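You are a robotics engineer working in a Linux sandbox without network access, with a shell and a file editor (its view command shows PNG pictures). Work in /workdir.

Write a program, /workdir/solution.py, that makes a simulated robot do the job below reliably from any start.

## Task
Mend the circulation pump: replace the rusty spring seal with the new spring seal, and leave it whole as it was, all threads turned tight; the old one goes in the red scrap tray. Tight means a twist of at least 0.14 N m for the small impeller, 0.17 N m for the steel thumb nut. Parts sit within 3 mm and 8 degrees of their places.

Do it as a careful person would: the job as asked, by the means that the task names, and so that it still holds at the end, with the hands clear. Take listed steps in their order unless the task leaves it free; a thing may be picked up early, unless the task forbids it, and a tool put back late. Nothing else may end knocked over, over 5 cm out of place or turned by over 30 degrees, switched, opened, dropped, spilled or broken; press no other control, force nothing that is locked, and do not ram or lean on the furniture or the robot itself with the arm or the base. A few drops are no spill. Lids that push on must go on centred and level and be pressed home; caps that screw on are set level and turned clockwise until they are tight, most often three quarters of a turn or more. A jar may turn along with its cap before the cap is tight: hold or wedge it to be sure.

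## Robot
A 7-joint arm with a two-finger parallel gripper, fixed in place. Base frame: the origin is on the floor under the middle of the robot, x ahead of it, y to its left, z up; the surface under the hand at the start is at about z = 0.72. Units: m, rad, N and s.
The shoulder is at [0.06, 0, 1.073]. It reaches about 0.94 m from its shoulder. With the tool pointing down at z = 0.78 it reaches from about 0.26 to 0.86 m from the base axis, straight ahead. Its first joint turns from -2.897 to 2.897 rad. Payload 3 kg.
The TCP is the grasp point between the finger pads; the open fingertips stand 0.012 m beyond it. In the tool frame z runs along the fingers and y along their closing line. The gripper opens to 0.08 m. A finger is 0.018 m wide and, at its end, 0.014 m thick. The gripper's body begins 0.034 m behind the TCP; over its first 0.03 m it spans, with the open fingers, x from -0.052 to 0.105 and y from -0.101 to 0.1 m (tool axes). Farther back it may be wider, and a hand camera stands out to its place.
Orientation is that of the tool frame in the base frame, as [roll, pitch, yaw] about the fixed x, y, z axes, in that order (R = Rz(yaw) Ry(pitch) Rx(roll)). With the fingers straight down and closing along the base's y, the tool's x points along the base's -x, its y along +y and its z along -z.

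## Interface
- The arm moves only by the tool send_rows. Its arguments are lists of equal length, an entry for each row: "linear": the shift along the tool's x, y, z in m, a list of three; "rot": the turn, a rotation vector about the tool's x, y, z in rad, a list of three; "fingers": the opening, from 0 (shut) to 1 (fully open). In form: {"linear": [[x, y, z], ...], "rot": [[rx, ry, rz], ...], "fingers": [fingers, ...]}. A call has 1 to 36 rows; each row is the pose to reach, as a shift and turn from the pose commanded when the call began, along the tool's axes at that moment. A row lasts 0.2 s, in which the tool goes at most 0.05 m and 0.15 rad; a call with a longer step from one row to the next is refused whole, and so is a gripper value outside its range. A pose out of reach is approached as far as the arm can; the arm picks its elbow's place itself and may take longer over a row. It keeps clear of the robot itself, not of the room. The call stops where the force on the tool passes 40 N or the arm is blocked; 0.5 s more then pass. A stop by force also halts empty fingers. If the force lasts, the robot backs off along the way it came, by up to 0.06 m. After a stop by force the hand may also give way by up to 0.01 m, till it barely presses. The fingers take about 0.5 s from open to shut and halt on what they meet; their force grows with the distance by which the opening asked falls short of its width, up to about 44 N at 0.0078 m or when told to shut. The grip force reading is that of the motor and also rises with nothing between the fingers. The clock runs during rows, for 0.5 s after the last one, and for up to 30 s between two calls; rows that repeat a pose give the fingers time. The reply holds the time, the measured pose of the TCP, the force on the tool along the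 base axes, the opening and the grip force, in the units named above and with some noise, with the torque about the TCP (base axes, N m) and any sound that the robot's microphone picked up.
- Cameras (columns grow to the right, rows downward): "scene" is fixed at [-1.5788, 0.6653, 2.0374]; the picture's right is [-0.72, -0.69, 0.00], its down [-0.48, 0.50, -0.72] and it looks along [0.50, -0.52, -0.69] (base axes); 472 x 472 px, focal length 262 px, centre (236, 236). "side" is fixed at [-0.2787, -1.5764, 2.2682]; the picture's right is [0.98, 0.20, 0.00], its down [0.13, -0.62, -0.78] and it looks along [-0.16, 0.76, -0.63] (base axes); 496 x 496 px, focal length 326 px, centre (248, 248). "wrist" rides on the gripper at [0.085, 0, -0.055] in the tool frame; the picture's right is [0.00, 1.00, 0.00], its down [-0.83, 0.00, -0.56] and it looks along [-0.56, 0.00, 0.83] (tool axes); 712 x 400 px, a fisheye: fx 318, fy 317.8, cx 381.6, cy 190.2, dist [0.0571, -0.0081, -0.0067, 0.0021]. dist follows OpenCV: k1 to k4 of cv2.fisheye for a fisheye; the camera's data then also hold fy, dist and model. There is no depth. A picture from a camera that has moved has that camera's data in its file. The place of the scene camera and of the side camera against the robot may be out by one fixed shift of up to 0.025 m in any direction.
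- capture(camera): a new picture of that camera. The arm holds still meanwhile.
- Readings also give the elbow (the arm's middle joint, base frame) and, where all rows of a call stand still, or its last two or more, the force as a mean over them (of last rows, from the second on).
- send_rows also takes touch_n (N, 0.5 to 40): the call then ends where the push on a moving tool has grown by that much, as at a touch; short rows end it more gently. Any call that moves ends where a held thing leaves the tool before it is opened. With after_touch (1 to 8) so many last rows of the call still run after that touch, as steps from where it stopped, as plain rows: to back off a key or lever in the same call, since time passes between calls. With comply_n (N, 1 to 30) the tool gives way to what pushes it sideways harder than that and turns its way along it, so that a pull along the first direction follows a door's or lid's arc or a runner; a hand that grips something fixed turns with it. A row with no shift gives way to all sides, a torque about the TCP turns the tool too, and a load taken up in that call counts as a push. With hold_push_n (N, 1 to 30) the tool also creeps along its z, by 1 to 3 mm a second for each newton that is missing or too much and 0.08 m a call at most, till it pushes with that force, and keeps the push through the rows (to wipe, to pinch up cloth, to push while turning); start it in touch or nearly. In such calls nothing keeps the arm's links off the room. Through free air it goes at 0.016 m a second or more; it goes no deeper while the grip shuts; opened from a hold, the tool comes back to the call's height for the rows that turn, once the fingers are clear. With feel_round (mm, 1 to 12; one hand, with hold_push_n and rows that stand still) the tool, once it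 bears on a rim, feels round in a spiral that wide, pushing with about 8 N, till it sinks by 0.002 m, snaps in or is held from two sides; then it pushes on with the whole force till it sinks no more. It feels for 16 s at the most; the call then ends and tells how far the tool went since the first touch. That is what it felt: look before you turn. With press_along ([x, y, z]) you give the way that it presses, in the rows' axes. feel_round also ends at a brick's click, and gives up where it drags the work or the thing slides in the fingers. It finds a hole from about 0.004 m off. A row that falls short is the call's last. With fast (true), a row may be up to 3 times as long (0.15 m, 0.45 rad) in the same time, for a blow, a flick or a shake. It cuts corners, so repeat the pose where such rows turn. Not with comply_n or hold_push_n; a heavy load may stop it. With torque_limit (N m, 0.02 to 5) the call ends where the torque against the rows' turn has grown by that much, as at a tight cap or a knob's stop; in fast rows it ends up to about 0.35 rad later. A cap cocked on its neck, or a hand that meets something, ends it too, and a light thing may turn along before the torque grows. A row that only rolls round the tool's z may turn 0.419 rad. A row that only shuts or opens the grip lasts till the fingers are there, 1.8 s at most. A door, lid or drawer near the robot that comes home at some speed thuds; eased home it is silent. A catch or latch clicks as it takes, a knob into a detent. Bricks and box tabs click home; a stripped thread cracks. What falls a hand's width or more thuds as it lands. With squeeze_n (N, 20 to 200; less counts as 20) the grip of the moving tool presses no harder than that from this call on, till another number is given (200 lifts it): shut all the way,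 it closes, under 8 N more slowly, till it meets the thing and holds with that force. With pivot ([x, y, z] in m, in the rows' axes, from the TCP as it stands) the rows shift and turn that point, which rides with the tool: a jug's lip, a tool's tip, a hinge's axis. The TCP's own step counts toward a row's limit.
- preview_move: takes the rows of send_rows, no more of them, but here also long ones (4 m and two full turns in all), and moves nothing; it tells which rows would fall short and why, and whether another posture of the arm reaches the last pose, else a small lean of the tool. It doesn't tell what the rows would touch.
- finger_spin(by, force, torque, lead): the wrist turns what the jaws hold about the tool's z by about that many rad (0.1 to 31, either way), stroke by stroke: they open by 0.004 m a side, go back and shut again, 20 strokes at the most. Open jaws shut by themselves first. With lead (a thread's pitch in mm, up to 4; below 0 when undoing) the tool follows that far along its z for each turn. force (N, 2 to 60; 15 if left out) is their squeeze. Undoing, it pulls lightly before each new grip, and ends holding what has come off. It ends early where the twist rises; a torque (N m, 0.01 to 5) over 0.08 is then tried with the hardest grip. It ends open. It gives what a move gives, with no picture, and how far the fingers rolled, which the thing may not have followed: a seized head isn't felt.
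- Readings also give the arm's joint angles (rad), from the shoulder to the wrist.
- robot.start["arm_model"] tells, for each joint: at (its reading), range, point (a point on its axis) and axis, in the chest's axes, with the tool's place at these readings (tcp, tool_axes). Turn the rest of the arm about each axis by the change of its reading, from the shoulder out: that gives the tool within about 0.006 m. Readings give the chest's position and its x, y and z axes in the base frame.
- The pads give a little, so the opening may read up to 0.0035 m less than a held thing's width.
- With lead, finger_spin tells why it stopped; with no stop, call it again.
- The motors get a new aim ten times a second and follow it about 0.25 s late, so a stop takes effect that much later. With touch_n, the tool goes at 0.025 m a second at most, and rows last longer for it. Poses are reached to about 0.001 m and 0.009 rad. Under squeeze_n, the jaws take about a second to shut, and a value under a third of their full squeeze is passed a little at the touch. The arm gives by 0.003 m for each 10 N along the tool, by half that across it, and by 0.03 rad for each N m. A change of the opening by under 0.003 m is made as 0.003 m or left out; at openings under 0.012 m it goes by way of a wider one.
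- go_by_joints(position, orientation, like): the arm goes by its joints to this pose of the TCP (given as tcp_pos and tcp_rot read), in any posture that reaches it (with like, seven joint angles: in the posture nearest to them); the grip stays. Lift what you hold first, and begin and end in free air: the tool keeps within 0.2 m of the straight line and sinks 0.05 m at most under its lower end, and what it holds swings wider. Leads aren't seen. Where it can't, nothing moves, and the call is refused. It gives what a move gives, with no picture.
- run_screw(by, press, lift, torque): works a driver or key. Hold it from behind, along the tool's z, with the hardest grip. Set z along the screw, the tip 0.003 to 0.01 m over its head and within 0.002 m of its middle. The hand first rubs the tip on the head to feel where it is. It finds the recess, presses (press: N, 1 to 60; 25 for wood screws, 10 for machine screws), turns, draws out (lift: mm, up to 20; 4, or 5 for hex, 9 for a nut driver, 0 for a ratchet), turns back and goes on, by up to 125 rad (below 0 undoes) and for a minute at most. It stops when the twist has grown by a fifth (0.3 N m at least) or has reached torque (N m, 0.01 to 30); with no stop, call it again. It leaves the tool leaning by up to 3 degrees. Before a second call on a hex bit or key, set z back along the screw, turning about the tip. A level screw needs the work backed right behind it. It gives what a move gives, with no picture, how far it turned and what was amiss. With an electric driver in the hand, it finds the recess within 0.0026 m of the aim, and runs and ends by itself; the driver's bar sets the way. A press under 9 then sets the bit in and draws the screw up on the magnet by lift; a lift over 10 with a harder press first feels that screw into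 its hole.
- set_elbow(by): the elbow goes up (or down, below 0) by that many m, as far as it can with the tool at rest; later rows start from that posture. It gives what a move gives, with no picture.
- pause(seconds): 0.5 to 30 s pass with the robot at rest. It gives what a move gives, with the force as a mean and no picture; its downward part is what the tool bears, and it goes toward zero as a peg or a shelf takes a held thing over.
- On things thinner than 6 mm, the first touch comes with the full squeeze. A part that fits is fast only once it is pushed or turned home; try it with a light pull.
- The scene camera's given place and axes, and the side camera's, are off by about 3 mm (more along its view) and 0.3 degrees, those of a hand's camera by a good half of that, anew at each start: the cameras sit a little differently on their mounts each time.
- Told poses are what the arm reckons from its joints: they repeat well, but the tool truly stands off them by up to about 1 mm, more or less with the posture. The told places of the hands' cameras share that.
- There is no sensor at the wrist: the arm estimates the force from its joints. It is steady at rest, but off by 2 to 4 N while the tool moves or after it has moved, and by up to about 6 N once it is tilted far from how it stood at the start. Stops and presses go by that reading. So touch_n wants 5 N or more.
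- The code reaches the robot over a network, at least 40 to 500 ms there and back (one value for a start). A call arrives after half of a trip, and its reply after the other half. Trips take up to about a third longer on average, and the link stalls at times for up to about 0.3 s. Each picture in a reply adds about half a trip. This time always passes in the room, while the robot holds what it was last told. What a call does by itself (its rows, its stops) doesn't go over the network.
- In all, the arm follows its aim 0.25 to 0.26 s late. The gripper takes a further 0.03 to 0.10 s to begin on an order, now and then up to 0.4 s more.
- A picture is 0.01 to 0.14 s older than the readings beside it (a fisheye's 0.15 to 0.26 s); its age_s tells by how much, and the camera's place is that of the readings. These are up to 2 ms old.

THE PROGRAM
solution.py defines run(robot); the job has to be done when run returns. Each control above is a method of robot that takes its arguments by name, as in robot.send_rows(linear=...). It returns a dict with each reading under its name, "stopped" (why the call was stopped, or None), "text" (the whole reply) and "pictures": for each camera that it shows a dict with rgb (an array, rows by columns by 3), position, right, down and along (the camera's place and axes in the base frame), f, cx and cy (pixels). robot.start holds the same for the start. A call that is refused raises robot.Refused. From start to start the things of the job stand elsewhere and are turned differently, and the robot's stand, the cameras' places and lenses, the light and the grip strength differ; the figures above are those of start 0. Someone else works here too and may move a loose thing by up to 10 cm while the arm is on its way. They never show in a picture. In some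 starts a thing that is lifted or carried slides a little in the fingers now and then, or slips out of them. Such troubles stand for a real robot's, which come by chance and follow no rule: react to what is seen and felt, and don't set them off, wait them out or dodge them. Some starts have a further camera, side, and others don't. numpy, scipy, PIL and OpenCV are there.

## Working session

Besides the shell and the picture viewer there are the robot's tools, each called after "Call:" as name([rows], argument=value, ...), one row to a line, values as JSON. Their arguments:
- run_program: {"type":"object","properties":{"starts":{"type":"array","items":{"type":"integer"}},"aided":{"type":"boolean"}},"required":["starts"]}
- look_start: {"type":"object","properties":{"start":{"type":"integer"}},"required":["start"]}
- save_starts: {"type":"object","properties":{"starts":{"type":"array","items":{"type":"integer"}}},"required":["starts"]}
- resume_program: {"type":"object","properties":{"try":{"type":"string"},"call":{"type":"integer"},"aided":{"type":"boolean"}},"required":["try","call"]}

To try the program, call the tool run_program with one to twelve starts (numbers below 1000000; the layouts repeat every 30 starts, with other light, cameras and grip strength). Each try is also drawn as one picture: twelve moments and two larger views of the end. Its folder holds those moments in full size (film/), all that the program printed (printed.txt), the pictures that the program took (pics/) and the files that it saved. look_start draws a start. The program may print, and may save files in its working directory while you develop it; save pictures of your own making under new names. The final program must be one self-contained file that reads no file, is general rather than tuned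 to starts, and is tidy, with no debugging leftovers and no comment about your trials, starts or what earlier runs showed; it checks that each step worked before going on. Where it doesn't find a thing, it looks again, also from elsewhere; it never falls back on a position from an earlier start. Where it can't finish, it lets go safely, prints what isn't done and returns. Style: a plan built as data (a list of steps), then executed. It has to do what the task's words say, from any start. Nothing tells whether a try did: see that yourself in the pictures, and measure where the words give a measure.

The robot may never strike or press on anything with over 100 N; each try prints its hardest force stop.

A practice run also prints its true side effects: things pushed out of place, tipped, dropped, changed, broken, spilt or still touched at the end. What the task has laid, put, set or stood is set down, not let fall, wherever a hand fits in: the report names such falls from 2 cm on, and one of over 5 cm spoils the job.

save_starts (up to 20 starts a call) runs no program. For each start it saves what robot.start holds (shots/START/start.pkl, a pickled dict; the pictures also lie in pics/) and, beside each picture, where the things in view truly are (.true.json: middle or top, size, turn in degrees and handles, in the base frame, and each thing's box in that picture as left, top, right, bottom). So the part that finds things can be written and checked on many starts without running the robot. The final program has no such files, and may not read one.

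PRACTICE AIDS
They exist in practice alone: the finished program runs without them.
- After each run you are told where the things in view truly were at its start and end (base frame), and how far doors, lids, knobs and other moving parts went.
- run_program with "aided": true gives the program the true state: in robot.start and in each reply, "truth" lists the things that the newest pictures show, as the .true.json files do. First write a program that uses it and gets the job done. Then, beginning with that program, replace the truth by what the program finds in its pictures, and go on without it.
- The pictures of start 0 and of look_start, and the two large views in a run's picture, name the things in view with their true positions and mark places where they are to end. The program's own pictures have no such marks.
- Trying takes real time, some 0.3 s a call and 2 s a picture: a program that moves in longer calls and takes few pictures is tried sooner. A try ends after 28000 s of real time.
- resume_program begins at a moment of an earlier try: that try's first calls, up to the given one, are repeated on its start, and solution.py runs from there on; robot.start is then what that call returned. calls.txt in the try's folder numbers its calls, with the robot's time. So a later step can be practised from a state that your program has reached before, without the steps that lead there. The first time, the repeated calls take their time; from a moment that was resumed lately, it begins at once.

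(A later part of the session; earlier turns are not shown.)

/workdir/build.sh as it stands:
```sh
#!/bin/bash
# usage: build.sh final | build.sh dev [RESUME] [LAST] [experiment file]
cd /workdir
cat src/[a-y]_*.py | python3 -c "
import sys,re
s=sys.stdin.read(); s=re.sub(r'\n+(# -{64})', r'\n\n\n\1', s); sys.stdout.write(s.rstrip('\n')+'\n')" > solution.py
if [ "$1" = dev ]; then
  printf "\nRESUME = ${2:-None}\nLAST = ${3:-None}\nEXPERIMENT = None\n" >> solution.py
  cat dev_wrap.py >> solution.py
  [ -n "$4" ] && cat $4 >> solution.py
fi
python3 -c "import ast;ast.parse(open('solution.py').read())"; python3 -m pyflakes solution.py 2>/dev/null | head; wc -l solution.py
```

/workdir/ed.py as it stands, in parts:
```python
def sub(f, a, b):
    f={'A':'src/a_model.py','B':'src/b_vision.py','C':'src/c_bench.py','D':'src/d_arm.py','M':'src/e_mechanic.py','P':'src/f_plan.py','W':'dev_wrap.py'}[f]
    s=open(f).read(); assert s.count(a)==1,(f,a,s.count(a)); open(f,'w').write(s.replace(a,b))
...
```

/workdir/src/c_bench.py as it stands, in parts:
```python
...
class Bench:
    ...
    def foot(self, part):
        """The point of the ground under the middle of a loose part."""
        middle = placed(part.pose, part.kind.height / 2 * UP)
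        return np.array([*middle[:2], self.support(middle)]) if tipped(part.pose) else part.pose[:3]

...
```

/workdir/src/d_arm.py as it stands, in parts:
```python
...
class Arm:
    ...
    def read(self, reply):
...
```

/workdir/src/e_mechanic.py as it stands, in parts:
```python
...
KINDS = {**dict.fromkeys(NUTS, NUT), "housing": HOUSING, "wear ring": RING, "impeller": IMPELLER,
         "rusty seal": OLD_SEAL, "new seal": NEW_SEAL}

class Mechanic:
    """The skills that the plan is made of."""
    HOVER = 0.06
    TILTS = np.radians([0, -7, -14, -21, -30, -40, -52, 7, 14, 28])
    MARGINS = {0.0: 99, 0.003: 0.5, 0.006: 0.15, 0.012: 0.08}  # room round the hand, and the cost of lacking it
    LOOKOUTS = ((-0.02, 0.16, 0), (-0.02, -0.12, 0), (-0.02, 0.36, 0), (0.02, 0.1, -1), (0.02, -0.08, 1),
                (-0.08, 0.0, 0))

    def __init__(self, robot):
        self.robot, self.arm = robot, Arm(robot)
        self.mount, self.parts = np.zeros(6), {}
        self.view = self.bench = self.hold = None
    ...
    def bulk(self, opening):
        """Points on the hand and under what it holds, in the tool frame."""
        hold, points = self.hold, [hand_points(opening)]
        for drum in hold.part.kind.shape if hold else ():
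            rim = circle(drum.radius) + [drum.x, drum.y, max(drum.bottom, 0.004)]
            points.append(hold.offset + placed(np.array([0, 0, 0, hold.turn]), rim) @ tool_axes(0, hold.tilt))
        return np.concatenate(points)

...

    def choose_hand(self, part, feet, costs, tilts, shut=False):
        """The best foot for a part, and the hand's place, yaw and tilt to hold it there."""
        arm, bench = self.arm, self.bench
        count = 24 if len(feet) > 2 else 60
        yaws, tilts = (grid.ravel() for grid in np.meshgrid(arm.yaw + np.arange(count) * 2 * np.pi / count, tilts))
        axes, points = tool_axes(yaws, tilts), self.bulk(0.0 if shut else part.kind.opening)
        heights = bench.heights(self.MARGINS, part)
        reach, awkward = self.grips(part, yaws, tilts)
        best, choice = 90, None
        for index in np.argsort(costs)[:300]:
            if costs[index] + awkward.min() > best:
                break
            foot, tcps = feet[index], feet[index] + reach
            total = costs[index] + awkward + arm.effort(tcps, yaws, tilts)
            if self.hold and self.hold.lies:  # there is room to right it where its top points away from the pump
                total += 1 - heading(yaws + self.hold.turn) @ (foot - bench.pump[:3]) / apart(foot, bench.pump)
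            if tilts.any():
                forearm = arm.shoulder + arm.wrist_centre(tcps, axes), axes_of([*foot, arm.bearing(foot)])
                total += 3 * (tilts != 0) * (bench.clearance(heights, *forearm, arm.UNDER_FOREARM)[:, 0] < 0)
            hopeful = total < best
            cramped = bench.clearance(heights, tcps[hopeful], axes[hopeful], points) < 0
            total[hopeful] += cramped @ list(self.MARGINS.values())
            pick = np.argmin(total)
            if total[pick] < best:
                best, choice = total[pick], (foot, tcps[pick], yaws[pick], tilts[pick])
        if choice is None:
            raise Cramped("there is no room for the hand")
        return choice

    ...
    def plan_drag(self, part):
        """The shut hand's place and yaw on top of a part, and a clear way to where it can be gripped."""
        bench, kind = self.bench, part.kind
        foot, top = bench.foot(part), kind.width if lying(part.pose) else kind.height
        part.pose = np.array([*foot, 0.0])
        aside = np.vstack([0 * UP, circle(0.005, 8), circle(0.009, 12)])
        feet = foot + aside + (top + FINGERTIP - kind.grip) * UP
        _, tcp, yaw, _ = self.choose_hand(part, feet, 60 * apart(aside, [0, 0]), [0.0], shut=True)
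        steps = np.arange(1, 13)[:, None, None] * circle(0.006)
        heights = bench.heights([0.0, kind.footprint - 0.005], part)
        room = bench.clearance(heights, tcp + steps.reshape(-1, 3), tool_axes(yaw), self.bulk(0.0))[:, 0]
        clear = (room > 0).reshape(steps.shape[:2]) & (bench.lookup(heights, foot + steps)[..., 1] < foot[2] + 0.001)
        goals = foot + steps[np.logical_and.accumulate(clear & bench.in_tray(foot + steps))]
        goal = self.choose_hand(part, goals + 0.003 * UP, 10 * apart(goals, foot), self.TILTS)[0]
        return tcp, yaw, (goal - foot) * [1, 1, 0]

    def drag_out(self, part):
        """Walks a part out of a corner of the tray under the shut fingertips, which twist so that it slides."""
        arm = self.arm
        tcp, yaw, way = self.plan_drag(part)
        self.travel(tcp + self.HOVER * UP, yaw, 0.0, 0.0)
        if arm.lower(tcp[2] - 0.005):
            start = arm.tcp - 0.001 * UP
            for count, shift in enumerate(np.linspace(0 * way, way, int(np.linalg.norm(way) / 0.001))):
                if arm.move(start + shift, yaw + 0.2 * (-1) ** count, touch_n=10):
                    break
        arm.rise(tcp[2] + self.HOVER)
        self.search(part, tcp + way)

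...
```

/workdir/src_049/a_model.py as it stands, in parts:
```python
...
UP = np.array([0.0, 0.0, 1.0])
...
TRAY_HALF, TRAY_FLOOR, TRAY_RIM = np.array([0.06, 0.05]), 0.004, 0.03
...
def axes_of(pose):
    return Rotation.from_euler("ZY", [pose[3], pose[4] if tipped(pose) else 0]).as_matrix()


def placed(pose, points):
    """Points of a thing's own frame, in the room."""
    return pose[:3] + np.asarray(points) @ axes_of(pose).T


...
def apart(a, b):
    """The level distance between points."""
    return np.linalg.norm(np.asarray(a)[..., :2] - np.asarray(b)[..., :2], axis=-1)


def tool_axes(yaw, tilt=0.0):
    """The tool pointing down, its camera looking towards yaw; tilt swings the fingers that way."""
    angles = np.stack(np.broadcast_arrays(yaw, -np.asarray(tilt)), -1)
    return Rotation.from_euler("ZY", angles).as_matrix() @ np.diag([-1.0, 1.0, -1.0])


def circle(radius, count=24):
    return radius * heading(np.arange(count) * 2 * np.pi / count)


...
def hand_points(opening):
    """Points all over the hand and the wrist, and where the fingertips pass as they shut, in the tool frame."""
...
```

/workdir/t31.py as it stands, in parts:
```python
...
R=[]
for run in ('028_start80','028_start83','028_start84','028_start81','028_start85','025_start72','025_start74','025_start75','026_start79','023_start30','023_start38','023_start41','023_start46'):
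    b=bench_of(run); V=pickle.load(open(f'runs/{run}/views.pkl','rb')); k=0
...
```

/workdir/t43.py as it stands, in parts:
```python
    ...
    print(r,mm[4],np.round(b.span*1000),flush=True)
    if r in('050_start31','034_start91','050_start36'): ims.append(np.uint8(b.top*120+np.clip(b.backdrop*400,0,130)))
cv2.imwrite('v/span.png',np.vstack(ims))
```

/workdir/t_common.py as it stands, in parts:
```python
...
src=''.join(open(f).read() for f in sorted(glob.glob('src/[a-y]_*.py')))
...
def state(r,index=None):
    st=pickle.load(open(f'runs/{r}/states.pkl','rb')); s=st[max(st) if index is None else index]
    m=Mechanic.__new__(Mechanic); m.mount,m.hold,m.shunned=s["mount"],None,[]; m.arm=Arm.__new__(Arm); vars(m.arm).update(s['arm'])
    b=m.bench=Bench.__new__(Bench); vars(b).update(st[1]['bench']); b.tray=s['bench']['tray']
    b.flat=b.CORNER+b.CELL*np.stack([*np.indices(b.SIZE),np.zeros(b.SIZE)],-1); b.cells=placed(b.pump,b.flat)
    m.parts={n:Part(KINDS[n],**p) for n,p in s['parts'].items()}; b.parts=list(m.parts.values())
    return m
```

```bash
cd /workdir; python3 - <<'EOF'
def sub(path, old, new):
    s = open(path).read(); assert s.count(old) == 1, (path, old, s.count(old)); open(path, "w").write(s.replace(old, new))
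f="src/e_mechanic.py"
sub(f, "def choose_hand(self, part, feet, costs, tilts, shut=False):", "def choose_hand(self, part, feet, costs, tilts, points=None):")
sub(f, "self.bulk(0.0 if shut else part.kind.opening)", "self.bulk(part.kind.opening) if points is None else points")
sub(f, '''        aside = np.vstack([0 * UP, circle(0.005, 8), circle(0.009, 12)])
''', '''        points = hand_points(0.0)
        body = points[points[:, 2] < -0.03]
        points = np.vstack([points, *(body @ axes_of([0, 0, 0, turn]) for turn in (-self.WIGGLE, self.WIGGLE))])
        aside = np.vstack([0 * UP, circle(0.005, 8), circle(0.009, 12)])
''')
sub(f, "[0.0], shut=True)", "[0.0], points)")
sub(f, "tool_axes(yaw), self.bulk(0.0))[:, 0]", "tool_axes(yaw), points)[:, 0]")
sub(f, "yaw + 0.2 * (-1) ** count", "yaw + self.WIGGLE * (-1) ** count")
sub(f, "    HOVER = 0.06\n", "    HOVER, WIGGLE = 0.06, 0.2\n")
EOF
./build.sh dev None None ex18.py
```

```text
1686 solution.py
```

View /workdir/v/span.png

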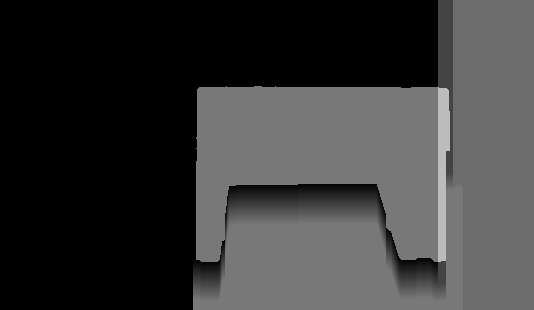

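Call:
run_program(starts=[31,61,49,30,60,46], aided=true)

```text
start 31: the program ran to its end; ended at 941 s after 371 calls; force stops 0; side effects: none; picture: runs/051_start31/film.png
truly, at the start (base frame, m): new spring seal middle [0.299, 0.527, 0.728], turned 41.0 degrees; small pump housing middle [0.517, 0.418, 0.828], turned -45.0 degrees; steel thumb nut middle [0.561, 0.462, 0.847], turned -45.0 degrees; steel thumb nut middle [0.463, 0.431, 0.847], turned -45.0 degrees; steel thumb nut middle [0.53, 0.364, 0.847], turned -45.0 degrees; red scrap tray top [0.205, 0.721, 0.724], turned -45.0 degrees
truly, at the end (base frame, m): new spring seal middle [0.285, 0.583, 0.728], turned 176.0 degrees; small pump housing middle [0.517, 0.418, 0.828], turned -45.0 degrees; steel thumb nut middle [0.387, 0.481, 0.726], turned -159.0 degrees; red scrap tray top [0.202, 0.728, 0.724], turned -45.0 degrees; pump leaflet middle [0.617, 0.67, 0.853], turned -44.0 degrees; red scrap tray middle [0.202, 0.728, 0.735], turned -45.0 degrees
dumped left nut [-37. -31.   4.] [] got it 395 s; tray moved 8
dump left nut: there is no room for the hand
dumped left nut [-40. -32.   4.] [] got it 347 s; tray moved 5

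start 61: the program ran to its end; ended at 1822 s after 573 calls; force stops 0; side effects: none; picture: runs/051_start61/film.png
truly, at the start (base frame, m): new spring seal middle [0.299, 0.527, 0.728], turned 41.0 degrees; small pump housing middle [0.517, 0.418, 0.828], turned -45.0 degrees; steel thumb nut middle [0.561, 0.462, 0.847], turned -45.0 degrees; steel thumb nut middle [0.463, 0.431, 0.847], turned -45.0 degrees; steel thumb nut middle [0.53, 0.363, 0.847], turned -45.0 degrees; red scrap tray top [0.205, 0.721, 0.724], turned -45.0 degrees
truly, at the end (base frame, m): new spring seal middle [0.285, 0.582, 0.728], turned 168.0 degrees; small pump housing middle [0.517, 0.418, 0.828], turned -45.0 degrees; steel thumb nut middle [0.387, 0.48, 0.726], turned -107.0 degrees; red scrap tray top [0.206, 0.731, 0.724], turned -46.0 degrees; pump leaflet middle [0.617, 0.67, 0.853], turned -44.0 degrees; red scrap tray middle [0.206, 0.731, 0.735], turned -46.0 degrees
dumped left nut [-29.  20.  16.] [90.] got it 310 s; tray moved 3
dumped left nut [-40.  27.   4.] [] get left nut: there is no room for the hand
get left nut: there is no room for the hand
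get left nut: there is no room for the hand
got it 148 s; tray moved 1

start 49: the program ran to its end; ended at 1809 s after 644 calls; force stops 0; side effects: none; picture: runs/051_start49/film.png
truly, at the start (base frame, m): new spring seal middle [0.386, 0.36, 0.728], turned -136.0 degrees; small pump housing middle [0.588, 0.277, 0.828], turned -45.0 degrees; steel thumb nut middle [0.631, 0.32, 0.847], turned -45.0 degrees; steel thumb nut middle [0.533, 0.289, 0.847], turned -45.0 degrees; steel thumb nut middle [0.601, 0.222, 0.847], turned -45.0 degrees; red scrap tray top [0.276, 0.58, 0.724], turned -45.0 degrees
truly, at the end (base frame, m): new spring seal middle [0.381, 0.414, 0.728], turned 28.0 degrees; small pump housing middle [0.588, 0.277, 0.828], turned -45.0 degrees; steel thumb nut middle [0.457, 0.338, 0.726], turned -163.0 degrees; red scrap tray top [0.278, 0.578, 0.724], turned -48.0 degrees; red scrap tray middle [0.278, 0.578, 0.735], turned -48.0 degrees; pump leaflet middle [0.65, 0.611, 0.853], turned -43.0 degrees
dumped left nut [-34. -31.   4.] [] get left nut: there is no room for the hand
get left nut: there is no room for the hand
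got it 319 s; tray moved 1
dump left nut: there is no room for the hand
dumped left nut [-37.  31.   4.] [] get left nut: there is no room for the hand
got it 398 s; tray moved 2

start 30: the program ran to its end; ended at 635 s after 238 calls; force stops 0; side effects: none; picture: runs/051_start30/film.png
truly, at the start (base frame, m): new spring seal middle [0.347, 0.446, 0.728], turned 7.0 degrees; small pump housing middle [0.553, 0.241, 0.828], turned -45.0 degrees; small impeller middle [0.555, 0.244, 0.823], turned -45.0 degrees; steel thumb nut middle [0.596, 0.285, 0.847], turned -45.0 degrees; steel thumb nut middle [0.498, 0.254, 0.847], turned -45.0 degrees; steel thumb nut middle [0.565, 0.187, 0.847], turned -45.0 degrees; red scrap tray top [0.265, 0.503, 0.724], turned 46.0 degrees; pump leaflet middle [0.63, 0.465, 0.853], turned -49.0 degrees
truly, at the end (base frame, m): new spring seal middle [0.355, 0.473, 0.728], turned 51.0 degrees; small pump housing middle [0.553, 0.241, 0.828], turned -45.0 degrees; steel thumb nut middle [0.447, 0.397, 0.726], turned -129.0 degrees; red scrap tray top [0.266, 0.498, 0.724], turned 46.0 degrees; pump leaflet middle [0.63, 0.465, 0.853], turned -49.0 degrees; red scrap tray middle [0.266, 0.498, 0.735], turned 46.0 degrees
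dumped left nut [-39. -28.   4.] [] got it 234 s; tray moved 1
dumped left nut [36. 26.  4.] [] got it 182 s; tray moved 4

start 60: the program ran to its end; ended at 488 s after 225 calls; force stops 0; side effects: none; picture: runs/051_start60/film.png
truly, at the start (base frame, m): new spring seal middle [0.347, 0.446, 0.728], turned 7.0 degrees; small pump housing middle [0.553, 0.241, 0.828], turned -45.0 degrees; steel thumb nut middle [0.596, 0.285, 0.847], turned -45.0 degrees; steel thumb nut middle [0.498, 0.254, 0.847], turned -45.0 degrees; steel thumb nut middle [0.565, 0.187, 0.847], turned -45.0 degrees; red scrap tray top [0.265, 0.503, 0.724], turned 45.0 degrees; red scrap tray middle [0.265, 0.503, 0.735], turned 45.0 degrees; pump leaflet middle [0.631, 0.465, 0.853], turned -49.0 degrees
truly, at the end (base frame, m): new spring seal middle [0.354, 0.473, 0.728], turned 52.0 degrees; small pump housing middle [0.553, 0.241, 0.828], turned -45.0 degrees; steel thumb nut middle [0.447, 0.397, 0.726], turned -58.0 degrees; red scrap tray top [0.264, 0.499, 0.724], turned 45.0 degrees; pump leaflet middle [0.631, 0.465, 0.853], turned -49.0 degrees; red scrap tray middle [0.264, 0.499, 0.735], turned 45.0 degrees
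dumped left nut [38. 32.  4.] [] got it 178 s; tray moved 5
dumped left nut [ 36. -28.   4.] [] got it 133 s; tray moved 3

start 46: the program ran to its end; ended at 543 s after 237 calls; force stops 0; side effects: none; picture: runs/051_start46/film.png
truly, at the start (base frame, m): new spring seal middle [0.475, 0.538, 0.728], turned 49.0 degrees; small pump housing middle [0.659, 0.418, 0.828], turned -45.0 degrees; steel thumb nut middle [0.702, 0.462, 0.847], turned -45.0 degrees; steel thumb nut middle [0.604, 0.431, 0.847], turned -45.0 degrees; steel thumb nut middle [0.671, 0.363, 0.847], turned -45.0 degrees; red scrap tray top [0.371, 0.653, 0.724], turned 91.0 degrees
truly, at the end (base frame, m): new spring seal middle [0.529, 0.48, 0.728], turned 35.0 degrees; small pump housing middle [0.659, 0.418, 0.828], turned -45.0 degrees; steel thumb nut middle [0.477, 0.531, 0.726], turned 86.0 degrees; red scrap tray top [0.368, 0.659, 0.724], turned 90.0 degrees; red scrap tray middle [0.368, 0.659, 0.735], turned 90.0 degrees; pump leaflet middle [0.692, 0.773, 0.853], turned -45.0 degrees
dump left nut: the part has left the fingers
dumped left nut [-42. -32.   4.] [] got it 178 s; tray moved 2
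dumped left nut [-35. -29.   4.] [] got it 132 s; tray moved 2
```

```bash
cd /workdir; ./build.sh final; awk 'length > 120 {print FILENAME": "FNR": "length}' solution.py; grep -n -i -E "debug|trial|start [0-9]|run [0-9]|truth|pickle|open\(" solution.py; diff <(cat final_035.py) solution.py | grep -c '^[<>]'; grep -E "^ +[0-9]+ +[0-9.]+ (====|  > (pick_up|drag_out|search|set_down)|  !!)" runs/051_start49/log.txt | cut -c1-120 | head -70
```

```text
1549 solution.py
118
  15   23.1 ==== mid new seal
  15   23.1   > pick_up new seal
  34   56.0 ==== dump left nut
  78  156.9 ==== get left nut
  78  156.9   > pick_up left nut
  78  156.9   !! pick_up: Cramped there is no room for the hand
  78  156.9   > pick_up new seal
  90  194.6   > set_down new seal
 100  212.7   > pick_up left nut
 100  212.7   !! pick_up: Cramped there is no room for the hand
 100  212.7   > search left nut
 103  217.9   > drag_out left nut
 117  260.5   > pick_up left nut
 117  260.5   !! pick_up: Cramped there is no room for the hand
 117  260.5   > search left nut
 119  274.6   > drag_out left nut
 133  316.3   > pick_up left nut
 133  316.3   !! pick_up: Cramped there is no room for the hand
 133  316.3   > search left nut
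 135  329.4   > drag_out left nut
 149  369.8   > pick_up left nut
 149  369.8   !! pick_up: Cramped there is no room for the hand
 149  369.8   > search left nut
 151  382.8   > drag_out left nut
 165  424.2   > pick_up left nut
 177  459.3   !! pick_up: Cramped there is no room for the hand
 177  459.3   > pick_up left nut
 177  459.3   !! pick_up: Cramped there is no room for the hand
 177  459.3   > search left nut
 181  470.5   > drag_out left nut
 195  509.9   > pick_up left nut
 195  509.9   !! pick_up: Cramped there is no room for the hand
 195  509.9   > search left nut
 197  523.2   > drag_out left nut
 211  564.1   > pick_up left nut
 211  564.1   !! pick_up: Cramped there is no room for the hand
 211  564.1   > search left nut
 213  577.3   > drag_out left nut
 227  618.0   > pick_up left nut
 227  618.0   !! pick_up: Cramped there is no room for the hand
 227  618.0   > search left nut
 229  630.6   > drag_out left nut
 243  671.0   > pick_up left nut
 243  671.0   !! pick_up: Cramped there is no room for the hand
 243  671.0   > search left nut
 245  684.8   > drag_out left nut
 259  724.6   > pick_up left nut
 259  724.6   !! pick_up: Cramped there is no room for the hand
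 259  724.6   > pick_up left nut
 259  724.6   !! pick_up: Cramped there is no room for the hand
 259  724.6   > search left nut
 261  738.1   > drag_out left nut
 275  778.2   > pick_up left nut
 278  795.2   !! pick_up: Cramped there is no room for the hand
 278  795.2   > search left nut
 281  802.8   > drag_out left nut
 295  843.4   > pick_up left nut
 304  871.2   !! pick_up: Cramped there is no room for the hand
 304  871.2   > search left nut
 307  878.9   > drag_out left nut
 332  934.7   > pick_up left nut
 335  950.4   !! pick_up: Cramped there is no room for the hand
 335  950.4   > search left nut
 338  956.9   > drag_out left nut
 352  994.4   > pick_up left nut
 372 1043.3 ==== dump left nut
 386 1065.5 ==== get left nut
 386 1065.5   > pick_up left nut
 386 1065.5   !! pick_up: Cramped there is no room for the hand
 386 1065.5   > search left nut
```

```bash
cd /workdir; grep -E "< plan_drag|< search|< choose_hand" runs/051_start49/log.txt | cut -c1-150 | sed -n 12,75p
```

```text
 103  217.9   < search [23.7,396.9,4.0][3.] est-true [0.6,0.7,0.1] tilt 0 yaw -26.0
 103  217.9       < choose_hand uv [15.0,399.3,13.5] yaw 90 tilt 0
 103  217.9       < choose_hand uv [17.9,395.4,7.0] yaw -0 tilt 0
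 103  217.9     < plan_drag aside [-7.8,-4.5,25.0] way [-3.0,-5.2,0.0]
 117  260.5     < search [17.6,394.0,4.0][0.] est-true [0.4,0.3,0.1] tilt 0 yaw -40.0
 119  274.6   < search [17.5,393.8,4.0][-1.] est-true [0.4,0.1,0.1] tilt 0 yaw -40.0
 119  274.6       < choose_hand uv [17.5,393.8,13.5] yaw 90 tilt 0
 119  274.6       < choose_hand uv [11.7,395.4,7.0] yaw 0 tilt 0
 119  274.6     < plan_drag aside [0.0,0.0,25.0] way [-5.2,-3.0,0.0]
 133  316.3     < search [12.0,394.8,4.0][-1.] est-true [-0.1,-0.1,0.1] tilt 0 yaw -58.0
 135  329.4   < search [12.2,394.6,4.0][5.] est-true [0.1,-0.1,0.1] tilt 0 yaw -58.0
 135  329.4       < choose_hand uv [12.2,394.6,13.5] yaw 90 tilt 0
 135  329.4       < choose_hand uv [6.4,396.2,7.0] yaw 0 tilt 0
 135  329.4     < plan_drag aside [0.0,0.0,25.0] way [-5.2,-3.0,0.0]
 149  369.8     < search [6.2,396.7,4.0][-1.] est-true [0.4,0.1,0.1] tilt 0 yaw -75.0
 151  382.8   < search [6.2,396.7,4.0][-1.] est-true [0.5,0.1,0.1] tilt 0 yaw -75.0
 151  382.8       < choose_hand uv [6.2,396.7,13.5] yaw 90 tilt 0
 151  382.8       < choose_hand uv [12.0,395.1,7.0] yaw -0 tilt 0
 151  382.8     < plan_drag aside [0.0,0.0,25.0] way [5.2,3.0,0.0]
 165  424.2     < search [12.6,395.4,4.0][8.] est-true [-0.1,0.7,0.1] tilt 0 yaw -88.0
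 165  424.2     < choose_hand uv [12.6,395.4,7.0] yaw -0 tilt 0
 168  439.3     < choose_hand uv [12.2,395.5,7.0] yaw -0 tilt 0
 172  447.1     < choose_hand uv [12.9,395.5,7.0] yaw 180 tilt 0
 181  470.5   < search [13.2,395.2,4.0][12.] est-true [0.4,0.1,0.1] tilt 0 yaw -88.0
 181  470.5       < choose_hand uv [13.2,395.2,13.5] yaw 75 tilt 0
 181  470.5       < choose_hand uv [18.5,398.2,7.0] yaw 90 tilt 0
 181  470.5     < plan_drag aside [0.0,0.0,25.0] way [1.6,5.8,0.0]
 195  509.9     < search [18.9,398.2,4.0][-3.] est-true [0.3,0.2,0.1] tilt 0 yaw -102.0
 197  523.2   < search [18.7,398.5,4.0][-1.] est-true [-0.0,0.2,0.1] tilt 0 yaw -102.0
 197  523.2       < choose_hand uv [15.2,402.0,13.5] yaw 90 tilt 0
 197  523.2       < choose_hand uv [15.7,403.7,7.0] yaw 90 tilt 0
 197  523.2     < plan_drag aside [-5.0,0.0,25.0] way [-5.8,1.6,0.0]
 211  564.1     < search [15.3,402.4,4.0][-8.] est-true [0.7,0.6,0.1] tilt 0 yaw -118.0
 213  577.3   < search [15.1,402.3,4.0][-9.] est-true [0.7,0.4,0.1] tilt 0 yaw -118.0
 213  577.3       < choose_hand uv [15.1,402.3,13.5] yaw 90 tilt 0
 213  577.3       < choose_hand uv [10.8,406.5,7.0] yaw 90 tilt 0
 213  577.3     < plan_drag aside [0.0,0.0,25.0] way [-6.0,0.0,0.0]
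 227  618.0     < search [11.1,407.0,4.0][10.] est-true [0.6,-0.2,0.1] tilt 0 yaw -132.0
 229  630.6   < search [11.0,406.9,4.0][10.] est-true [0.6,-0.3,0.1] tilt 0 yaw -132.0
 229  630.6       < choose_hand uv [11.0,406.9,13.5] yaw 90 tilt 0
 229  630.6       < choose_hand uv [15.2,402.6,7.0] yaw 90 tilt 0
 229  630.6     < plan_drag aside [0.0,0.0,25.0] way [6.0,0.0,0.0]
 243  671.0     < search [15.7,402.6,4.0][0.] est-true [-0.1,0.1,0.1] tilt 0 yaw -147.0
 245  684.8   < search [15.8,402.7,4.0][-2.] est-true [-0.1,0.2,0.1] tilt 0 yaw -147.0
 245  684.8       < choose_hand uv [15.8,402.7,13.5] yaw 75 tilt 0
 245  684.8       < choose_hand uv [11.6,407.0,7.0] yaw 90 tilt 0
 245  684.8     < plan_drag aside [0.0,0.0,25.0] way [-6.0,0.0,0.0]
 259  724.6     < search [11.8,406.4,4.0][-1.] est-true [0.5,-0.1,0.1] tilt 0 yaw -161.0
 261  738.1   < search [11.9,406.7,4.0][4.] est-true [0.3,0.2,0.1] tilt 0 yaw -161.0
 261  738.1       < choose_hand uv [11.9,406.7,13.5] yaw 75 tilt 0
 261  738.1       < choose_hand uv [17.9,406.7,7.0] yaw 90 tilt 0
 261  738.1     < plan_drag aside [0.0,0.0,25.0] way [4.2,4.2,0.0]
 275  778.2     < search [18.4,407.0,4.0][0.] est-true [0.7,0.0,0.1] tilt 0 yaw -175.0
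 275  778.2     < choose_hand uv [18.4,407.0,7.0] yaw 90 tilt 0
 281  802.8   < search [18.5,406.9,4.0][3.] est-true [0.8,0.1,0.1] tilt 0 yaw -175.0
 281  802.8       < choose_hand uv [18.5,406.9,13.5] yaw 90 tilt 0
 281  802.8       < choose_hand uv [18.5,412.9,7.0] yaw 90 tilt 0
 281  802.8     < plan_drag aside [0.0,0.0,25.0] way [-4.2,4.2,0.0]
 295  843.4     < search [18.7,413.1,4.0][-6.] est-true [0.6,0.6,0.1] tilt 0 yaw 171.0
 295  843.4     < choose_hand uv [18.7,413.1,7.0] yaw 90 tilt 0
 298  859.9     < choose_hand uv [17.9,413.4,7.0] yaw 90 tilt 0
 302  867.4     < choose_hand uv [18.5,413.5,7.0] yaw 90 tilt 7
 307  878.9   < search [19.0,412.9,4.0][7.] est-true [-0.0,-0.4,0.1] tilt 0 yaw 171.0
 307  878.9       < choose_hand uv [12.6,406.6,13.5] yaw 60 tilt 0
```

```bash
cd /workdir; cat > t44.py <<'EOF'
import sys,re,glob
variant=sys.argv[1]
import t_common
from t_common import *
if variant=='mid':
    s2=t_common.src.replace("10 * apart(goals, foot)","10 * apart(goals, bench.tray)")
    exec(compile(s2,'main','exec'),vars(t_common)); globals().update({k:v for k,v in vars(t_common).items() if not k.startswith('__')})
rng=np.random.default_rng(1)
def can(m,part):
    f=m.bench.foot(part)
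    try: m.choose_hand(part,[f,f+0.003*UP],[0.0,1.0],m.TILTS); return True
    except Cramped: return False
for r in ['034_start91','031_start49','034_start90','023_start46','023_start42','023_start38']:
    try: m=state(r,20)
    except Exception as e: print(r,'skip',repr(e)); continue
    b=m.bench; p=m.parts['left nut']; k=p.kind; m.parts['rusty seal'].pose=None
    if b.span[1]>0.55:
        beyond=b.flat[...,1]-0.538; b.backdrop=np.maximum(b.backdrop,np.select([beyond>0.02,beyond>-0.025],[0.27,0.17]))
    out=[]
    for t in range(8):
        at=np.array([(-1)**t,(-1)**(t//2)])*(TRAY_HALF-0.005-k.footprint-rng.uniform(0,0.01,2))
        p.pose=np.array([*placed(b.tray,[*at,0.004]),0]); n=0; L=0
        while n<6:
            base=p.pose.copy(); ok=True
            for _ in range(3):
                p.pose=base+[*rng.normal(0,0.0005,2),0,0]; ok=ok and can(m,p)
            if ok: break
            try: way=m.plan_drag(p)[2]
            except Cramped: n=-n-10; break
            p.pose=p.pose+[*way,0]; n+=1; L+=np.linalg.norm(way)
        out.append(f'{n}/{L*1000:.0f}')
    print(variant,r,out,flush=True)
EOF
(timeout 550 python3 t44.py near > t44a.txt &  timeout 550 python3 t44.py mid > t44b.txt; wait); cat t44a.txt t44b.txt; nproc
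```

```text
034_start91 skip FileNotFoundError(2, 'No such file or directory')
near 031_start49 ['-10/0', '1/6', '-10/0', '1/6', '-10/0', '4/24', '-10/0', '1/6']
034_start90 skip FileNotFoundError(2, 'No such file or directory')
near 023_start46 ['1/42', '1/36', '1/36', '1/42', '1/42', '1/36', '1/42', '1/36']
near 023_start42 ['1/42', '1/36', '1/36', '1/36', '1/42', '1/36', '1/36', '1/36']
near 023_start38 ['1/36', '1/42', '1/36', '1/36', '1/42', '1/42', '1/36', '1/36']
034_start91 skip FileNotFoundError(2, 'No such file or directory')
mid 031_start49 ['-10/0', '1/42', '-10/0', '1/42', '-10/0', '1/42', '-10/0', '1/42']
034_start90 skip FileNotFoundError(2, 'No such file or directory')
mid 023_start46 ['1/48', '1/42', '1/48', '1/42', '1/48', '1/42', '1/48', '1/42']
mid 023_start42 ['1/42', '1/42', '1/42', '1/48', '1/42', '1/48', '1/48', '1/48']
mid 023_start38 ['1/54', '1/48', '1/48', '1/48', '1/48', '1/54', '1/48', '1/42']
2
```

```bash
cd /workdir; sed -i 's/10 \* apart(goals, foot), self.TILTS/10 * apart(goals, bench.tray), self.TILTS/' src/e_mechanic.py; ./build.sh final; awk 'length > 120 {print FILENAME": "FNR": "length}' solution.py; cp -r src src_052; cp solution.py final_052.py; diff final_035.py solution.py
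```

```text
1549 solution.py
5a6
> from contextlib import suppress
68a70
>     headroom: float = 0.0  # how much higher it is gripped to spin it down, lest the fingertips drag on it
110c112,113
<                 tint=((-0.7, 2), (-0.15, 0.05), (0.035, 0.3)), feeler=0.013, rest=0.0045, turns=3.2, twist=0.14)
---
>                 tint=((-0.7, 2), (-0.15, 0.05), (0.035, 0.3)), feeler=0.013, rest=0.0045, turns=3.2, twist=0.14,
>                 headroom=0.0025)
187,188c190,192
<     """Points all over the surface of the hand and the wrist, in the tool frame."""
<     points = []
---
>     """Points all over the hand and the wrist, and where the fingertips pass as they shut, in the tool frame."""
>     passed = opening / 2 - np.array([0.003, 0.006, 0.009])
>     points = [list(product((-0.008, 0, 0.008), (*passed, *-passed), [FINGERTIP]))]
466c470,472
<         self.top = table & (depth < behind)
---
>         self.span = np.percentile(self.flat[table & bare & (depth < behind)][:, 1], [0.5, 99.5])
>         beyond = self.flat[..., 1] - self.span[1]
>         self.top = table & (depth < behind) & (beyond < 0.01)
468d473
<         self.span = np.percentile(self.flat[self.top][:, 1], [0.5, 99.5])
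470d474
<         beyond = self.flat[..., 1] - self.span[1]
493a498,500
>     def loose(self):
>         return [part for part in self.parts if not part.fitted and part.pose is not None]
> 
531,532c538,539
<         # The way there should not lead over the pump.
<         way = part.home[:3] + np.linspace(0, 0.5, 20)[:, None, None, None] * (cells - part.home[:3])
---
>         # The way there should not lead over the pump or the tray.
>         way = part.home[:3] + np.linspace(0, 1, 40)[:, None, None, None] * (cells - part.home[:3])
533a541
>         costs += self.in_tray(way, 0.01).mean(0) * apart(cells, part.home)
641,642c649,650
<         for other in self.parts:
<             if part.fallen and other is not part and other.pose is not None and not other.fitted:
---
>         for other in self.loose():
>             if part.fallen and other is not part:
684,685c692
<         loose = [part for part in self.parts if not part.fitted and part.pose is not None
<                  and apart(part.pose, view.tcp) < 0.25
---
>         loose = [part for part in self.loose() if apart(part.pose, view.tcp) < 0.25
773c780
<         if "row's line" in stop:
---
>         if "row's line" in stop and np.linalg.norm(rows[-1, 3:6]) < 0.1:
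887c894
<     HOVER = 0.06
---
>     HOVER, WIGGLE = 0.06, 0.2
1012c1019
<     def choose_hand(self, part, feet, costs, tilts):
---
>     def choose_hand(self, part, feet, costs, tilts, points=None):
1015c1022
<         count = 24 if len(feet) > 1 else 60
---
>         count = 24 if len(feet) > 2 else 60
1017c1024
<         axes, points = tool_axes(yaws, tilts), self.bulk(part.kind.opening)
---
>         axes, points = tool_axes(yaws, tilts), self.bulk(part.kind.opening) if points is None else points
1052c1059
<         if not least - 0.0038 < arm.width < most + 0.002:
---
>         if not least - 0.0038 < arm.width < most + 0.001:
1106c1113
<         """Grips a loose part, with the hand tilted where there is no other way."""
---
>         """Grips a loose part, with the hand tilted or a little high where there is no other way."""
1112c1119,1120
<             foot, tcp, yaw, tilt = self.choose_hand(part, [bench.foot(part)], [0.0], self.TILTS)
---
>             foot = bench.foot(part)
>             _, tcp, yaw, tilt = self.choose_hand(part, [foot, foot + 0.003 * UP], [0.0, 1.0], self.TILTS)
1132a1141,1172
>     def plan_drag(self, part):
>         """The shut hand's place and yaw on top of a part, and a clear way to where it can be gripped."""
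>         bench, kind = self.bench, part.kind
>         foot, top = bench.foot(part), kind.width if lying(part.pose) else kind.height
>         part.pose = np.array([*foot, 0.0])
>         points = hand_points(0.0)
>         body = points[points[:, 2] < -0.03]
>         points = np.vstack([points, *(body @ axes_of([0, 0, 0, turn]) for turn in (-self.WIGGLE, self.WIGGLE))])
>         aside = np.vstack([0 * UP, circle(0.005, 8), circle(0.009, 12)])
>         feet = foot + aside + (top + FINGERTIP - kind.grip) * UP
>         _, tcp, yaw, _ = self.choose_hand(part, feet, 60 * apart(aside, [0, 0]), [0.0], points)
>         steps = np.arange(1, 13)[:, None, None] * circle(0.006)
>         heights = bench.heights([0.0, kind.footprint - 0.005], part)
>         room = bench.clearance(heights, tcp + steps.reshape(-1, 3), tool_axes(yaw), points)[:, 0]
>         clear = (room > 0).reshape(steps.shape[:2]) & (bench.lookup(heights, foot + steps)[..., 1] < foot[2] + 0.001)
>         goals = foot + steps[np.logical_and.accumulate(clear & bench.in_tray(foot + steps))]
>         goal = self.choose_hand(part, goals + 0.003 * UP, 10 * apart(goals, bench.tray), self.TILTS)[0]
>         return tcp, yaw, (goal - foot) * [1, 1, 0]
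> 
>     def drag_out(self, part):
>         """Walks a part out of a corner of the tray under the shut fingertips, which twist so that it slides."""
>         arm = self.arm
>         tcp, yaw, way = self.plan_drag(part)
>         self.travel(tcp + self.HOVER * UP, yaw, 0.0, 0.0)
>         if arm.lower(tcp[2] - 0.005):
>             start = arm.tcp - 0.001 * UP
>             for count, shift in enumerate(np.linspace(0 * way, way, int(np.linalg.norm(way) / 0.001))):
>                 if arm.move(start + shift, yaw + self.WIGGLE * (-1) ** count, touch_n=10):
>                     break
>         arm.rise(tcp[2] + self.HOVER)
>         self.search(part, tcp + way)
> 
1179a1220,1239
>     def pick_out(self, part):
>         """Picks up a loose part. If it is hemmed in, its neighbours are moved, or else it is dragged out."""
>         moved = [part]
>         for _ in range(5):
>             with suppress(Cramped):
>                 return self.pick_up(part)
>             near = [other for other in self.bench.loose() if other not in moved
>                     and apart(other.pose, part.pose) < (0.19 if other.kind is HOUSING else 0.06)]
>             if near:
>                 moved.append(min(near, key=lambda other: apart(other.pose, part.pose)))
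>                 with suppress(Cramped):
>                     self.pick_up(moved[-1])
>                 self.empty_hand()
>                 continue
>             self.search(part, part.pose)
>             if not self.bench.in_tray(self.bench.foot(part)):
>                 break
>             self.drag_out(part)
>         return self.pick_up(part)
> 
1182d1241
<         housing = self.parts["housing"]
1188,1196c1247
<             try:
<                 self.pick_up(part)
<             except Cramped:
<                 if part is housing or housing.fitted or apart(housing.pose, part.pose) > 0.19:
<                     self.search(part, part.pose)
<                     raise
<                 self.pick_up(housing)
<                 self.put_aside()
<                 self.pick_up(part)
---
>             self.pick_out(part)
1338,1339c1389,1391
<         """Stands a part on the table, out of the way."""
<         if self.hold or part.fitted or part.pose is None or part.pose[2] > self.bench.level + 0.02:
---
>         """Stands a part on the table, out of the way, unless it has fallen there."""
>         bench = self.bench
>         if part.fitted or part.pose is None or part.pose[2] > bench.level + 0.02 or bench.in_tray(part.pose[:3]):
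1387a1440
>         arm.move(part.pose[:3] + (kind.grip + kind.headroom) * UP)
1389d1441
<         arm.move(part.pose[:3] + kind.grip * UP)
```

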